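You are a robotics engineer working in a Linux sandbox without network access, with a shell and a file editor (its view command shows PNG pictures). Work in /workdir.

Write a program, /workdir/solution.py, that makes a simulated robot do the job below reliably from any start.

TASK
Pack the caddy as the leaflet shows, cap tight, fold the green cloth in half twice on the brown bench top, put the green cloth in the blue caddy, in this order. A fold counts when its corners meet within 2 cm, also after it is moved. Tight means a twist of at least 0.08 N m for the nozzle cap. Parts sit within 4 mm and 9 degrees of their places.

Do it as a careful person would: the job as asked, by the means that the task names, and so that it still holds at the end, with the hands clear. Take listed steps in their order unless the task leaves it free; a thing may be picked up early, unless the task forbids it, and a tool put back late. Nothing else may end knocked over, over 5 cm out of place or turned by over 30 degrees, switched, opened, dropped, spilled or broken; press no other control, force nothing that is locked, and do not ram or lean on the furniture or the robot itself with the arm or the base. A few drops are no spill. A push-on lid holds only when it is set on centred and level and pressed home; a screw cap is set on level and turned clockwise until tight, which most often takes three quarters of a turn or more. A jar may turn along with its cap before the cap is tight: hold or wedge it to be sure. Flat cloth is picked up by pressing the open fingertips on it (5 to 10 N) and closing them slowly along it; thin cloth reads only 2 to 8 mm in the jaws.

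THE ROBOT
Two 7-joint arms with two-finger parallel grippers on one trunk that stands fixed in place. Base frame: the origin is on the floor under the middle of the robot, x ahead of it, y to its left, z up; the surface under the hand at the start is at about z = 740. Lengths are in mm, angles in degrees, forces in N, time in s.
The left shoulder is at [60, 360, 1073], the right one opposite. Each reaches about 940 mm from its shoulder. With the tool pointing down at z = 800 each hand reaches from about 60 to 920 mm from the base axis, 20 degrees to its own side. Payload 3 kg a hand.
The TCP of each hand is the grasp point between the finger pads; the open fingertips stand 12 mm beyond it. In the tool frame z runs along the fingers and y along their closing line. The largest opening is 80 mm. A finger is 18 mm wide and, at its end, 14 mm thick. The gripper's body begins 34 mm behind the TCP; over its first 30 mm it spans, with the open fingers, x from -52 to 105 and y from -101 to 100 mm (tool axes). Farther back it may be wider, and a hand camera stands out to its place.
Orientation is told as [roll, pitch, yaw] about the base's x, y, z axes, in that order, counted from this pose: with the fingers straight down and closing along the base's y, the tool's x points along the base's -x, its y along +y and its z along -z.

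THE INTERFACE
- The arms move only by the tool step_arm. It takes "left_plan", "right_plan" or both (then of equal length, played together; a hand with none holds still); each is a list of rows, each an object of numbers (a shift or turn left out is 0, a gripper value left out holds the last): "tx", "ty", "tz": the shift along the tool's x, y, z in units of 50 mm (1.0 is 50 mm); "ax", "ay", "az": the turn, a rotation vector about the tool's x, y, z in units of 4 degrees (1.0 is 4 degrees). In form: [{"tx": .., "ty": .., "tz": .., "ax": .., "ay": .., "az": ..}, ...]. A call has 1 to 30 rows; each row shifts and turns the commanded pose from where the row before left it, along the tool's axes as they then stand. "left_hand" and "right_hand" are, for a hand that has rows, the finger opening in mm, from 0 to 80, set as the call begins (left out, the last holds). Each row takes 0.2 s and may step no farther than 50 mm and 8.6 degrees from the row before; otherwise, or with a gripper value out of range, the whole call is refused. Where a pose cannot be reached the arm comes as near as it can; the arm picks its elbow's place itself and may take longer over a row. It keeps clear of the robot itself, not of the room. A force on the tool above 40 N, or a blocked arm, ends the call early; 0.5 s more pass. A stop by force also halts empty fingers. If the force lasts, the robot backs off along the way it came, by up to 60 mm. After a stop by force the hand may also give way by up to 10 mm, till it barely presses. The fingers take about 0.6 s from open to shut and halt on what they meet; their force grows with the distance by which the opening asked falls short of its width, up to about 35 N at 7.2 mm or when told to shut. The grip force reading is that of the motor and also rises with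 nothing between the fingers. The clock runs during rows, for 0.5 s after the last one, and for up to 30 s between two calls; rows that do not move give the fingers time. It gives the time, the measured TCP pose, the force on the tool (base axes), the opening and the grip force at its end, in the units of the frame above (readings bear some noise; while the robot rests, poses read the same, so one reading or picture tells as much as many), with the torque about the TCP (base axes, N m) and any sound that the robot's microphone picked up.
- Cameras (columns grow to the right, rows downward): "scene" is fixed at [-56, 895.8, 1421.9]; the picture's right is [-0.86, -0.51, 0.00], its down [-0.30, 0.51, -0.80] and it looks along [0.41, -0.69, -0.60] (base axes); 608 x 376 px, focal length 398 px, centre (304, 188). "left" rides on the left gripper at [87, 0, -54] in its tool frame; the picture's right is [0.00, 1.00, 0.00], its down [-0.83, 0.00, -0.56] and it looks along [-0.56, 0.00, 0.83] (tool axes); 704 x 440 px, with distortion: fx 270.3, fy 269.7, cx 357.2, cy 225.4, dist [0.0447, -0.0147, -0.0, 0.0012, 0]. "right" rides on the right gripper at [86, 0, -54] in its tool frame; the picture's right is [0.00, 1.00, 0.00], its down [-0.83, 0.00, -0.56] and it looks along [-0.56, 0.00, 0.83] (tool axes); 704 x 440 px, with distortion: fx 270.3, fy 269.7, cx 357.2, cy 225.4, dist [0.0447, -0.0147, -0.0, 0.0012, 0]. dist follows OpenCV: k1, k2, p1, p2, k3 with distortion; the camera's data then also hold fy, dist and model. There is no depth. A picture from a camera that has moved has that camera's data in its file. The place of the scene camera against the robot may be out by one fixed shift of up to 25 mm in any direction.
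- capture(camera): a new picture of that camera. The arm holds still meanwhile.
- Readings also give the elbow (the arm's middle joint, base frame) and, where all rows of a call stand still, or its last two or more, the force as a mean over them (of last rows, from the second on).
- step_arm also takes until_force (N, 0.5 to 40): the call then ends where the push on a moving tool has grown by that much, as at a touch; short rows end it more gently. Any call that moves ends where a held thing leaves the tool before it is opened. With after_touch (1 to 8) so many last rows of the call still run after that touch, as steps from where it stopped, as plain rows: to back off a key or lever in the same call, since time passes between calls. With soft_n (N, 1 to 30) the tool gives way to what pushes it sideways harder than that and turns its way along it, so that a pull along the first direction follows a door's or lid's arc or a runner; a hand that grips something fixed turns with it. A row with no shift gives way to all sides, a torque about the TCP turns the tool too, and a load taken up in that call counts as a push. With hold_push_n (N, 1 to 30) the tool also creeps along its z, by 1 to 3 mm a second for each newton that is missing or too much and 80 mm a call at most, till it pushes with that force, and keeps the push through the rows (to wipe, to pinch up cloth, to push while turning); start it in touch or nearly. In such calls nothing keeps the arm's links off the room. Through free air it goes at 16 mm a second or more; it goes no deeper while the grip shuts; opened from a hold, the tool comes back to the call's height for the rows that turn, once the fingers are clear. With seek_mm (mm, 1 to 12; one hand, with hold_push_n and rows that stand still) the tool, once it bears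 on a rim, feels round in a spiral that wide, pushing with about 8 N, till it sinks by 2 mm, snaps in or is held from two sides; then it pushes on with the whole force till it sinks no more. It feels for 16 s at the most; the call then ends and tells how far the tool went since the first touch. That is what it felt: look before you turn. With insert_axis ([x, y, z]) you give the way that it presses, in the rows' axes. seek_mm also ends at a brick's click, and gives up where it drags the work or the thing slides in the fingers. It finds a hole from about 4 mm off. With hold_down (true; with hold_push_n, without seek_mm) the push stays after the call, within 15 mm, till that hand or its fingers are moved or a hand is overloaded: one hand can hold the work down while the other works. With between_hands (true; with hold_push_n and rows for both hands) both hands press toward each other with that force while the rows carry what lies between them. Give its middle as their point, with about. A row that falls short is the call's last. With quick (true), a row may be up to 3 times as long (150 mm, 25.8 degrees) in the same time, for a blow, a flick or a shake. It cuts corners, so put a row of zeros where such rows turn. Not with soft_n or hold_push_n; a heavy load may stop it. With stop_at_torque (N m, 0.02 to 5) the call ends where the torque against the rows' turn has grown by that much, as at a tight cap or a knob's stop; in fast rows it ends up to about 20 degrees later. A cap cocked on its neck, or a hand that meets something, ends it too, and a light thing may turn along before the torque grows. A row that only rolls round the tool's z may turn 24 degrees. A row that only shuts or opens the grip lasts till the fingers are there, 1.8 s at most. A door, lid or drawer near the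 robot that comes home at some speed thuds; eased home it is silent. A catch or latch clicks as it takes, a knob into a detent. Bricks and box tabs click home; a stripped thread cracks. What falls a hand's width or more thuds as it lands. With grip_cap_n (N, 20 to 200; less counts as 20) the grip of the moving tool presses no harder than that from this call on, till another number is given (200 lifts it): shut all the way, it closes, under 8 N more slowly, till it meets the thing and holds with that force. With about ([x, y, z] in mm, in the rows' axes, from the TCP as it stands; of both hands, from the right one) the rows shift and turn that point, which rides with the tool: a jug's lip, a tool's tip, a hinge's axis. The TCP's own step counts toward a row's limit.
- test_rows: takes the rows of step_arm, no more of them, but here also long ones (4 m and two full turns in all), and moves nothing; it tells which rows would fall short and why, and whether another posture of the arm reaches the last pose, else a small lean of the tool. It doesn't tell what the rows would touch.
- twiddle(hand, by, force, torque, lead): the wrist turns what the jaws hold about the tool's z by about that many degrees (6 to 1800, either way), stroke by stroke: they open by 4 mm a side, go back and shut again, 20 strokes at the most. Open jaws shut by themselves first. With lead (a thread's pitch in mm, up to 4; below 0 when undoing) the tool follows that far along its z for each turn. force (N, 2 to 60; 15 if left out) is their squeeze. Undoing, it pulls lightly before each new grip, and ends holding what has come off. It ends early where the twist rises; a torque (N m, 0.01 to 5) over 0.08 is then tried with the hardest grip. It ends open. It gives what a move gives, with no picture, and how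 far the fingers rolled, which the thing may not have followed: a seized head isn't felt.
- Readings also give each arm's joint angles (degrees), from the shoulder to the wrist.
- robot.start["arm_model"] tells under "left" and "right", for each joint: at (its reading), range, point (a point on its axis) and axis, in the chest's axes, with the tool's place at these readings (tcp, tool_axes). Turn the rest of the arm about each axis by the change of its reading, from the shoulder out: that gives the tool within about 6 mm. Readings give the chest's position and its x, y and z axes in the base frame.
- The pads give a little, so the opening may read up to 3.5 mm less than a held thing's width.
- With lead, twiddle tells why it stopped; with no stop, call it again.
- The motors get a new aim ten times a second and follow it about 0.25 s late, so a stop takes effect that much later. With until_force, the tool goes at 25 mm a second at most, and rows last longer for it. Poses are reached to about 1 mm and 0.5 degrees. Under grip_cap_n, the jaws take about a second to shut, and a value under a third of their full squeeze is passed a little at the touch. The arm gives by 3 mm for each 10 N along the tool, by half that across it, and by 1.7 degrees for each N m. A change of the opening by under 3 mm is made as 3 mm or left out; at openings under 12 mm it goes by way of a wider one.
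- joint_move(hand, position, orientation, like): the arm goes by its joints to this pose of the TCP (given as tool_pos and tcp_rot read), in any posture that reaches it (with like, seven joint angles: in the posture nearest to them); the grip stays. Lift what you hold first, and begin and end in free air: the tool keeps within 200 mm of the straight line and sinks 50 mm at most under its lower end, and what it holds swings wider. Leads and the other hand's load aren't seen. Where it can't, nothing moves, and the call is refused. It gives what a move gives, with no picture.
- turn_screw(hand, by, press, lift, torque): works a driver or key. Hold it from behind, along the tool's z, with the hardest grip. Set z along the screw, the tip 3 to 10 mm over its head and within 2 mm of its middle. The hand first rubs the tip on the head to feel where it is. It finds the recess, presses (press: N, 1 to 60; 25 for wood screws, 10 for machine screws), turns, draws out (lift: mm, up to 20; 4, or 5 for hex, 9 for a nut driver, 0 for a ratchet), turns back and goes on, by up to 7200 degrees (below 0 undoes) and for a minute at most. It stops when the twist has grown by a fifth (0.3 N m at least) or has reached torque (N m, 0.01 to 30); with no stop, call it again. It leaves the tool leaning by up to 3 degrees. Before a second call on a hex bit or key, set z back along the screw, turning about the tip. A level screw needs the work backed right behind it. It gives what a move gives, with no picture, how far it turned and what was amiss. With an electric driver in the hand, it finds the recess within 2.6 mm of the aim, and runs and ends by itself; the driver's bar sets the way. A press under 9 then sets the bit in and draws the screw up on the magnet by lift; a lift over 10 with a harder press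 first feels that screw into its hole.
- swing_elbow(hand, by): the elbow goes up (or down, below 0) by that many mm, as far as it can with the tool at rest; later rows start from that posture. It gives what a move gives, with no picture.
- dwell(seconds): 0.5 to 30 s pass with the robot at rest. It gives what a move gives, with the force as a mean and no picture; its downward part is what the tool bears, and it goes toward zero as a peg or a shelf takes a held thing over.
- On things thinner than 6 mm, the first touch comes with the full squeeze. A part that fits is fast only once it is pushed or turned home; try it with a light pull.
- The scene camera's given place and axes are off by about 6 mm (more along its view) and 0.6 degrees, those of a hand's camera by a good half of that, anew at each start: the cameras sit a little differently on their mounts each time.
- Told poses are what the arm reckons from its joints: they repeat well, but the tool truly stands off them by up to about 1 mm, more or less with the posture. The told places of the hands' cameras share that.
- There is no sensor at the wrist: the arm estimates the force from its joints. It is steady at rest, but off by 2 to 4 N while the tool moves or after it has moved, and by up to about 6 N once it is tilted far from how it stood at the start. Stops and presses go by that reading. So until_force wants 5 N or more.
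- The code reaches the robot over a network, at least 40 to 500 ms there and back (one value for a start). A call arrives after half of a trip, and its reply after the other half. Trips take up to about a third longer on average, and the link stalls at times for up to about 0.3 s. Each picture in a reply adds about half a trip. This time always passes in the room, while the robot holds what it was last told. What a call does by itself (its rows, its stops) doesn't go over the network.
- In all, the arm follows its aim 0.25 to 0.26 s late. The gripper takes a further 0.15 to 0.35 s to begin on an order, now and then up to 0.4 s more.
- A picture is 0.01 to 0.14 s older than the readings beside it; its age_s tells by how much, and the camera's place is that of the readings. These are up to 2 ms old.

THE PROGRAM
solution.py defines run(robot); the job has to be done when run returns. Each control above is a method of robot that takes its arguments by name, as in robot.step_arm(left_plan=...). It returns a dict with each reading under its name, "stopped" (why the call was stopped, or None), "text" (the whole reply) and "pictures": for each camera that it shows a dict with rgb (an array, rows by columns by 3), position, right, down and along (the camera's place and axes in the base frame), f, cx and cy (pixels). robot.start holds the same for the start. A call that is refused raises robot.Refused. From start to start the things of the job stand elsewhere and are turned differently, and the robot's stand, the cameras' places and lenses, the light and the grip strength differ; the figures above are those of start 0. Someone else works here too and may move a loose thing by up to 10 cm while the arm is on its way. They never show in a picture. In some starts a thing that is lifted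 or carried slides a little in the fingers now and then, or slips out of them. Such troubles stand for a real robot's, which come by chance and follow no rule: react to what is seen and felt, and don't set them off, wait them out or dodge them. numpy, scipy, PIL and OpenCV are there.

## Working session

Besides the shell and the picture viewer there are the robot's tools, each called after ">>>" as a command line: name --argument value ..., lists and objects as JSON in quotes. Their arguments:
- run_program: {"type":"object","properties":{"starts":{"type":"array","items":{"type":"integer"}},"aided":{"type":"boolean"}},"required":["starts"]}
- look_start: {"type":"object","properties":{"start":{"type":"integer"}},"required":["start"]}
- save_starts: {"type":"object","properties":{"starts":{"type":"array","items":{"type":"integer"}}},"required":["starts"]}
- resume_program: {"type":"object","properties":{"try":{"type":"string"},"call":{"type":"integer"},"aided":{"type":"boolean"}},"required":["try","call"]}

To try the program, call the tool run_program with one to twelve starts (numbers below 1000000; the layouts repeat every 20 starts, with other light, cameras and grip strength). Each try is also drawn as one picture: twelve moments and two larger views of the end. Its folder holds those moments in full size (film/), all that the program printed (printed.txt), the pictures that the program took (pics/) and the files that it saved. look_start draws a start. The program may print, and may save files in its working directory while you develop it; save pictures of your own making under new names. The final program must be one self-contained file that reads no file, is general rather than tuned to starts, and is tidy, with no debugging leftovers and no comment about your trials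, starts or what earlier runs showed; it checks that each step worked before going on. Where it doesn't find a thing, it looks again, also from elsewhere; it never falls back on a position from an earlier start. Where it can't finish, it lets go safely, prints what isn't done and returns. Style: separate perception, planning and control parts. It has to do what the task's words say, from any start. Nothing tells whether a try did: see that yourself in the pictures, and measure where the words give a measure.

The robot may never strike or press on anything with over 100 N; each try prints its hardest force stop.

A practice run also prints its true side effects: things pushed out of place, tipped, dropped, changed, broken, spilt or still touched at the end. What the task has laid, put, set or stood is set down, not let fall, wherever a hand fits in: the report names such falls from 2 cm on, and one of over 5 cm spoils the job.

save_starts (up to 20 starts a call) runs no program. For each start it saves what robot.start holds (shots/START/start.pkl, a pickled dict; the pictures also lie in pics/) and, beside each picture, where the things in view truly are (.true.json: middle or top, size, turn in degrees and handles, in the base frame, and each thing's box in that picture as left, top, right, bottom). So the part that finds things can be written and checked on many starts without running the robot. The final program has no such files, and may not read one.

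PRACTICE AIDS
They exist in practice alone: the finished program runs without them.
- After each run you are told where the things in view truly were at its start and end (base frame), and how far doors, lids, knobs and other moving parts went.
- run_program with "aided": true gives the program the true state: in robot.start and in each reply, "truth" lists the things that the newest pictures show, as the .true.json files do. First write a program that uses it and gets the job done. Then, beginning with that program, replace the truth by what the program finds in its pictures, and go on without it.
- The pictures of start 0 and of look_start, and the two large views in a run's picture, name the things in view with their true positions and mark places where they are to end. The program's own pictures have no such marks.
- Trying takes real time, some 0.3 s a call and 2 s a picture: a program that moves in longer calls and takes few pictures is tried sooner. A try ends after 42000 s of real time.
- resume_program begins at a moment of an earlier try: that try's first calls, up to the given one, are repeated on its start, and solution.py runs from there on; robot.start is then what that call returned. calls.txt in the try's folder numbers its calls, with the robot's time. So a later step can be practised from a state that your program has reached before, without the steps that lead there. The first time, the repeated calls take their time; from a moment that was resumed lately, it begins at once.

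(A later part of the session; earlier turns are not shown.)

```bash
cd /workdir; wc -l src/*.py; cat mk.sh; ls dev | head -100
```

```text
   102 src/a_geometry.py
   236 src/b_models.py
   430 src/c_perception.py
   123 src/c_sight.py
   349 src/d_planning.py
   218 src/d_two_hands.py
   150 src/e_control.py
   298 src/f_packing.py
   301 src/g_folding.py
    14 src/z_run.py
  2221 total
#!/bin/bash
# mk.sh [dev files...]: build solution.py
cd /workdir; (cat src/[a-z]_*.py; for f in "$@"; do cat dev/$f.py; done) > solution.py; python3 -m py_compile solution.py
aid.py
c2.py
c3.py
cl.sh
e1.py
e10.py
e11.py
e12.py
e13.py
e14.py
e15.py
e16.py
e17.py
e18.py
e19.py
e2.py
e20.py
e21.py
e22.py
e23.py
e24.py
e25.py
e26.py
e27.py
e3.py
e4.py
e5.py
e6.py
e7.py
e8.py
e9.py
geo.py
k1.py
k2.py
kin.py
ld.py
lg.sh
lib0.py
lib1.py
lib2.py
lib3.py
log.py
m1.py
m2.py
m3.py
m4.py
m_left0.png
m_left1.png
m_right0.png
m_right1.png
m_scene0.png
m_scene1.png
mont.py
mont2.py
mount002.pkl
p.py
rp.py
s1.py
stl.sh
sub.py
sv.py
t1.py
t10.py
t11.py
t12.py
t13.py
t14.py
t15.py
t16.py
t17.py
t18.py
t19.py
t2.py
t20.py
t21.py
t22.py
t23.py
t24.py
t25.py
t26.py
t27.py
t28.py
t29.py
t3.py
t30.py
t4.py
t5.py
t6.py
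t7.py
t8.py
t9.py
truth.py
v.png
v0.png
v1.png
v2.png
x1.py
x2.py
x20.py
x21.py
```

```bash
cd /workdir; cat src/a_geometry.py src/b_models.py
```

```text
"""Pack the caddy as the leaflet shows, fold the green cloth in half twice and lay it in the caddy.

Parts: geometry, models, perception, planning, control, and the job itself.
Lengths are in mm, angles in degrees, places in the base frame.
"""
import contextlib
import copy
import functools
import itertools
from collections import namedtuple

import cv2
import numpy as np
from scipy.spatial import ConvexHull, cKDTree
from scipy.spatial.transform import Rotation

# ======================================================================================
# Geometry
# ======================================================================================

X, Y, UP = np.eye(3)
TOOL_DOWN = np.diag([-1.0, 1.0, -1.0])
norm = np.linalg.norm


def vec(*values):
    return np.array(values, float)


def unit(v):
    return v / np.maximum(norm(v, axis=-1, keepdims=True), 1e-9)


def flat(v):
    return np.asarray(v, float) * [1, 1, 0]


def heading(v):
    return np.degrees(np.arctan2(v[1], v[0]))


def direction(angle):
    return vec(np.cos(np.radians(angle)), np.sin(np.radians(angle)), 0)


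def wrap(angle, period=360):
    return (angle + period / 2) % period - period / 2


def rotation(vector):
    """Matrix of a rotation vector given in degrees."""
    return cv2.Rodrigues(np.radians(np.asarray(vector, float)))[0]


def rotation_vector(matrix):
    return np.degrees(cv2.Rodrigues(matrix)[0].ravel())


def turn(axis, angle):
    return rotation(unit(axis) * angle)


def blend(first, second, share):
    return first @ rotation(rotation_vector(first.T @ second) * share)


def tool_axes(yaw, tilt=0):
    """Fingers down at this yaw; a positive tilt leans the wrist toward the camera's side."""
    return turn(UP, yaw) @ TOOL_DOWN @ turn(Y, -tilt)


class Pose:
    """A place p and axes R (as columns). `a @ b` chains two poses or carries points."""

    def __init__(self, p=(0, 0, 0), R=np.eye(3)):
        self.p, self.R = np.array(p, float), R

    def __matmul__(self, other):
        if isinstance(other, Pose):
            return Pose(self.p + self.R @ other.p, self.R @ other.R)
        return self.p + np.asarray(other, float) @ self.R.T

    def __add__(self, shift):
        return Pose(self.p + shift, self.R)

    def inverse(self):
        return Pose(-self.p @ self.R, self.R.T)

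    def back(self, distance):
        return self + self.R[:, 2] * -distance

    def at_height(self, z):
        return self + UP * (z - self.p[2])

    def toward(self, other, share):
        return Pose(self.p + (other.p - self.p) * share, blend(self.R, other.R, share))

    def steps_to(self, other, length, angle):
        """Poses up to the other one, no more than this length and angle apart."""
        count = max(norm(other.p - self.p) / length, norm(rotation_vector(self.R.T @ other.R)) / angle, 1)
        count = int(np.ceil(count))
        return [self.toward(other, k / count) for k in range(1, count + 1)]

# ======================================================================================
# Models: the shapes of the things and of the hand
# ======================================================================================

BENCH = 740.0
CAMERA = vec(87, 0, -54)

Edges = namedtuple("Edges", "points tangents first second weights")


def edge_samples(start, end, first, second, spacing=3.0):
    """Points along an edge between two faces with the given normals."""
    length = norm(end - start)
    count = max(1, int(length / max(spacing, length / 24)))
    points = start + np.outer((np.arange(count) + 0.5) / count, end - start)
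    same = [np.tile(v, (count, 1)) for v in (unit(end - start), first, second)]
    return Edges(points, *same, np.full(count, min(length / count / spacing, 1.0)))


def joined(edges):
    return Edges(*(np.concatenate(column) for column in zip(*edges)))


def faces_eye(a, b, bend):
    """Whether an edge shows, by the cosines of its two faces toward the eye and toward each other."""
    return ((a > 0) != (b > 0)) | ((a > 0.1) & (b > 0.1) & ((bend < 0.5) | (bend > 0.9999)))


class Solid:
    """A convex body of one colour."""

    def __init__(self, corners, colour=None):
        self.hull = hull = ConvexHull(corners)
        self.corners, self.colour = hull.points[hull.vertices], colour
        self.planes = np.unique(hull.equations.round(5), axis=0)

    def edges(self):
        hull, found = self.hull, []
        for face, neighbours in enumerate(hull.neighbors):
            for k, other in enumerate(neighbours):
                first, second = hull.equations[[face, other], :3]
                if face < other and first @ second < 0.9999:
                    found.append(edge_samples(*hull.points[np.delete(hull.simplices[face], k)], first, second))
        return joined(found)

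    def distance(self, points):
        return (points @ self.planes[:, :3].T + self.planes[:, 3]).max(-1)

    def hides(self, points, eye, depth=0.3):
        """Whether the sight lines from the points to the eye pass through the body."""
        near = points @ self.planes[:, :3].T + self.planes[:, 3] + depth
        far = eye @ self.planes[:, :3].T + self.planes[:, 3] + depth
        share = near / np.where(np.abs(near - far) < 1e-9, 1e-9, near - far)
        enter = np.where(near > 0, np.where(far > 0, 2, share), 0).max(-1)
        return enter < np.where((near <= 0) & (far > 0), share, 1).min(-1)

    def surface(self, spacing):
        points = []
        for triangle in self.hull.points[self.hull.simplices]:
            n = int(norm(triangle - np.roll(triangle, 1, 0), axis=1).max() / spacing) + 1
            i, j = np.triu_indices(n + 1)
            points.append(np.stack([i, j - i, n - j], 1) / n @ triangle)
        points = np.vstack([self.corners] + points)
        return points[np.unique((points / spacing * 1.3).round(), axis=0, return_index=True)[1]]


def box(xs, ys, zs, colour=None):
    return Solid(list(itertools.product(xs, ys, zs)), colour)


def ring(radius, z, centre=(0, 0), sides=24):
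    return [direction(a) * radius + (*centre, z) for a in np.arange(sides) * 360 / sides]


def lathe(profile, colour=None, sides=24):
    return Solid([p for radius, z in profile for p in ring(radius, z, sides=sides)], colour)


def rectangle(half_x, half_y, z, centre=(0, 0)):
    return [vec(centre[0] + a * half_x, centre[1] + b * half_y, z) for a, b in ((1, 1), (-1, 1), (-1, -1), (1, -1))]


class Shape:
    """Solids in one frame, with the outlines of holes in their level faces."""

    def __init__(self, solids, holes=(), spacing=4):
        self.solids = solids
        rims = [edge_samples(a, b, UP, UP, 2.0) for hole in holes for a, b in zip(hole, hole[1:] + hole[:1])]
        self.edges = joined([solid.edges() for solid in solids] + rims)
        self.corners = np.vstack([solid.corners for solid in solids])
        self.points = np.vstack([solid.surface(spacing) for solid in solids])
        self.sparse_edges = Edges(*(column[::len(column) // 120 + 1] for column in self.edges))
        low, high = solids[0].corners.min(0), solids[0].corners.max(0)
        self.core = low + (high - low) * list(itertools.product((0.25, 0.75), (0.25, 0.75), (0.15, 0.5, 0.85)))

    def distance(self, points):
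        return np.min([solid.distance(points) for solid in self.solids], axis=0)

    def hides(self, points, eye, depth=0.3):
        return np.any([solid.hides(points, eye, depth) for solid in self.solids], axis=0)

    def visible_edges(self, eye):
        """Samples of the outlines and sharp creases that can be seen from the eye."""
        e = self.edges
        sight = unit(eye - e.points)
        keep = faces_eye((sight * e.first).sum(1), (sight * e.second).sum(1), (e.first * e.second).sum(1))
        keep[keep] = ~self.hides(e.points[keep], eye)
        return Edges(*(column[keep] for column in e))


HAND_BODY = [Solid([(side * x, y, z) for side in (1, -1) for y in (-101, 101)
                    for x, z in ((18, -34), (21, -70), (32, -90), (32, -110))]),
             box((-52, -20), (-17, 17), (-83, -48)),
             box((74, 110), (-17, 17), (-84, -52)),
             box((20, 100), (-20, 20), (-112, -80)),
             lathe([(46, -110), (62, -125), (62, -260)], sides=8)]


@functools.lru_cache(None)
def finger_shape(opening):
    half = opening / 2
    tips = [box((-9, 9), (side * half, side * (half + 14)), (-10, 12), "pad") for side in (1, -1)]
    knuckles = [Solid([(x, side * (half + y), z) for x in (-10.5, 10.5)
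                       for y, z in ((2, -10), (16, -10), (27, -25), (27, -36), (2, -36))]) for side in (1, -1)]
    return Shape(tips + knuckles, spacing=40)


class FingerMarks:
    """The crisp edges of the wide open fingertips, which the hand's camera always has in sight."""

    LINES = (((9, 42, 9.6), (9, 53, 9.6)), ((9, 49.2, -5), (9, 49.2, 7)), ((9, 54, -5), (9, 54, 8)),
             ((-8, 41.5, -5.7), (-8, 47, -5.7)), ((-7, 48.2, -5.7), (8, 48.2, -5.7)))

    def visible_edges(self, eye):
        return joined([edge_samples(*np.multiply(line, (1, side, 1)), X, X, 1.5)
                       for line in self.LINES for side in (1, -1)])


@functools.lru_cache(None)
def hand_shape(opening):
    """The gripper in its tool frame."""
    return Shape(finger_shape(opening).solids + HAND_BODY, spacing=40)


Grasp = namedtuple("Grasp", "pose width cost makeshift", defaults=[False])


def holds(height, closing, width, cost, short=0, tilts=range(-90, 91, 10)):
    """Grasps across a part's axis at this height, with the closing line at this heading."""
    return [Grasp(Pose(UP * height, tool_axes(closing - 90, tilt)).back(short), width, cost) for tilt in tilts]


class Part:
    """A thing to pack. Its frame stands at the middle of its foot, as it is to sit in the caddy.

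    twins: turns that leave it looking the same. rests: turns in which it can be set on a level top;
    tipped: those in which it may come to lie besides.
    """

    def __init__(self, name, solids, twins, rests, grasps, tipped=()):
        self.name, self.shape, self.twins = name, Shape(solids, spacing=3), twins
        self.height = self.shape.corners[:, 2].max()
        self.middle, self.heart = UP * self.height / 2, UP * self.shape.points[:, 2].mean()
        self.rests, self.tipped = ([self.resting(rotation(way)) for way in ways] for ways in (rests, tipped))
        self.grasps = [grasp for grasp in grasps if self.clears_hand(grasp)]

    def resting(self, R):
        return Pose(-flat(R @ self.middle) - UP * (self.shape.corners @ R[2]).min(), R)

    def yaws(self, rest, step):
        """The turns about the upright in which the part looks different when it rests that way."""
        alike = sum(np.allclose(rest.R[2] @ twin.R, rest.R[2], atol=0.01) for twin in self.twins)
        return range(0, 360 // alike, step)

    def clears_hand(self, grasp):
        points = grasp.pose.inverse() @ self.shape.points
        bulges = (np.abs(points[:, 1]) > grasp.width / 2 + 1) & (np.abs(points[:, 0]) < 9) & (points[:, 2] < 12)
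        return not bulges.any() and min(solid.distance(points).min() for solid in HAND_BODY) > 2.5


def spins(count):
    return [Pose(R=turn(UP, 360 * k / count)) for k in range(count)]


def rounded_block(half, radius, height, colour):
    arc = [direction(a) * radius + np.sign(direction(a // 90 * 90 + 45)) * (half - radius)
           for quarter in range(0, 360, 90) for a in quarter + vec(0, 30, 60, 89.9)]
    levels = [(z, cut) for low, cut in ((0, 1), (0.3, 0.3), (1, 0)) for z in (low * radius, height - low * radius)]
    return Solid([p * (1 - cut * radius / half) + UP * z for p in arc for z, cut in levels], colour)


BOTTLE = Part("bottle", [rounded_block(22, 4, 85, "white"), lathe([(19.8, 85), (11.5, 95.5)]),
                         lathe([(10.5, 95.5), (10.5, 110)])],
              spins(4), [0 * Y, 90 * Y], holds(78, 90, 44, 0) + holds(64, 90, 44, 2))
CAP = Part("cap", [lathe([(14.9, 0), (14.9, 16.1)], "red"), lathe([(4.5, 16.1), (1.9, 40)])],
           spins(24), [90 * Y, 0 * Y],
           holds(9.5, 90, 30, 0, tilts=[*range(-70, -10, 10), *range(20, 80, 10)])
           + holds(9.5, 90, 30, 5, tilts=(-90, -80, -10, 0, 10, 80, 90)) + holds(14.5, 90, 30, 2, tilts=[0]),
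           tipped=[118.5 * Y])
BRUSH = Part("brush", [lathe([(7.9, 0), (7.9, 72)], "orange"), lathe([(8.3, 72), (8.3, 98)]),
                       lathe([(8.3, 98), (11.3, 116.7), (9.6, 126)])],
             spins(24), [88.5 * Y], holds(80, 90, 16, 0) + holds(76, 90, 16, 2, 4.5))
PENCIL = Part("pencil", [box((-3.9, 3.9), (-6.8, 6.8), (0, 104), "yellow"), lathe([(4, 104), (0.5, 121.5)], sides=8)],
              spins(2), [90 * Y],
              holds(92, 90, 14, 0) + holds(92, 0, 8, 2) + holds(90, 90, 14, 3, 9.5), tipped=[90 * X])
PAD = Part("pad", [box((-6, 6), (-20, 20), (0, 60), "wood")],
           spins(2) + [spin @ Pose(UP * 60, turn(Y, 180)) for spin in spins(2)],
           [0 * Y, 90 * Y, 90 * X],
           holds(55, 90, 40, 0) + holds(54, 0, 12, 1) + holds(52, 90, 40, 3, 7.5))

FLOOR, INSERT_TOP, WALL_TOP = 6.0, 30.0, 42.0
INSERT_Y = -110.0
SOCKETS = {"bottle": 93.5, "brush": 36.3, "pencil": -6.6, "first pad": -50.0, "second pad": -95.0}
PARTS = {"bottle": BOTTLE, "cap": CAP, "brush": BRUSH, "pencil": PENCIL, "first pad": PAD, "second pad": PAD}
CADDY = Shape([box((-131, -125), (-148, 148), (0, WALL_TOP)), box((125, 131), (-148, 148), (0, WALL_TOP)),
               box((-126, 126), (-148, -142), (0, WALL_TOP)), box((-126, 126), (142, 148), (0, WALL_TOP)),
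               box((-126, 126), (-78, -72), (0, WALL_TOP)), box((-125, 125), (-142, -78), (0, INSERT_TOP)),
               box((-125, 125), (-72, 142), (0, FLOOR))],
              [rectangle(23.3, 23.3, INSERT_TOP, (SOCKETS["bottle"], INSERT_Y)),
               ring(8.8, INSERT_TOP, (SOCKETS["brush"], INSERT_Y)),
               rectangle(5, 8, INSERT_TOP, (SOCKETS["pencil"], INSERT_Y)),
               rectangle(7, 21.2, INSERT_TOP, (SOCKETS["first pad"], INSERT_Y)),
               rectangle(7, 21.2, INSERT_TOP, (SOCKETS["second pad"], INSERT_Y))], spacing=6)
COMPARTMENT = vec(0, 35, FLOOR)
CAP_SEAT, CAP_LOOSE = 96.0, 6.0

RACK_FLOOR, RACK_TOP = 5.0, 23.0
RACK_SLOTS = ((BRUSH, 65.0), (PENCIL, 19.0), (PAD, -26.0), (PAD, -71.0))
RACK = Shape([box((-97, 97), (-26.3, 26.3), (0, RACK_TOP), "wood")],
             [rectangle(7, 21.2, RACK_TOP, (x, 0)) for part, x in RACK_SLOTS if part is PAD], spacing=6)
LEAFLET = Shape([Solid([(x, y, z) for y in (-210, 210) for x, z in ((0, 0), (153, 265), (193, 0))], "white")],
                spacing=12)

SHEET, STRIP, PACKET = vec(400, 320), vec(400, 160), vec(200, 160)
DROOP = 0.47
```

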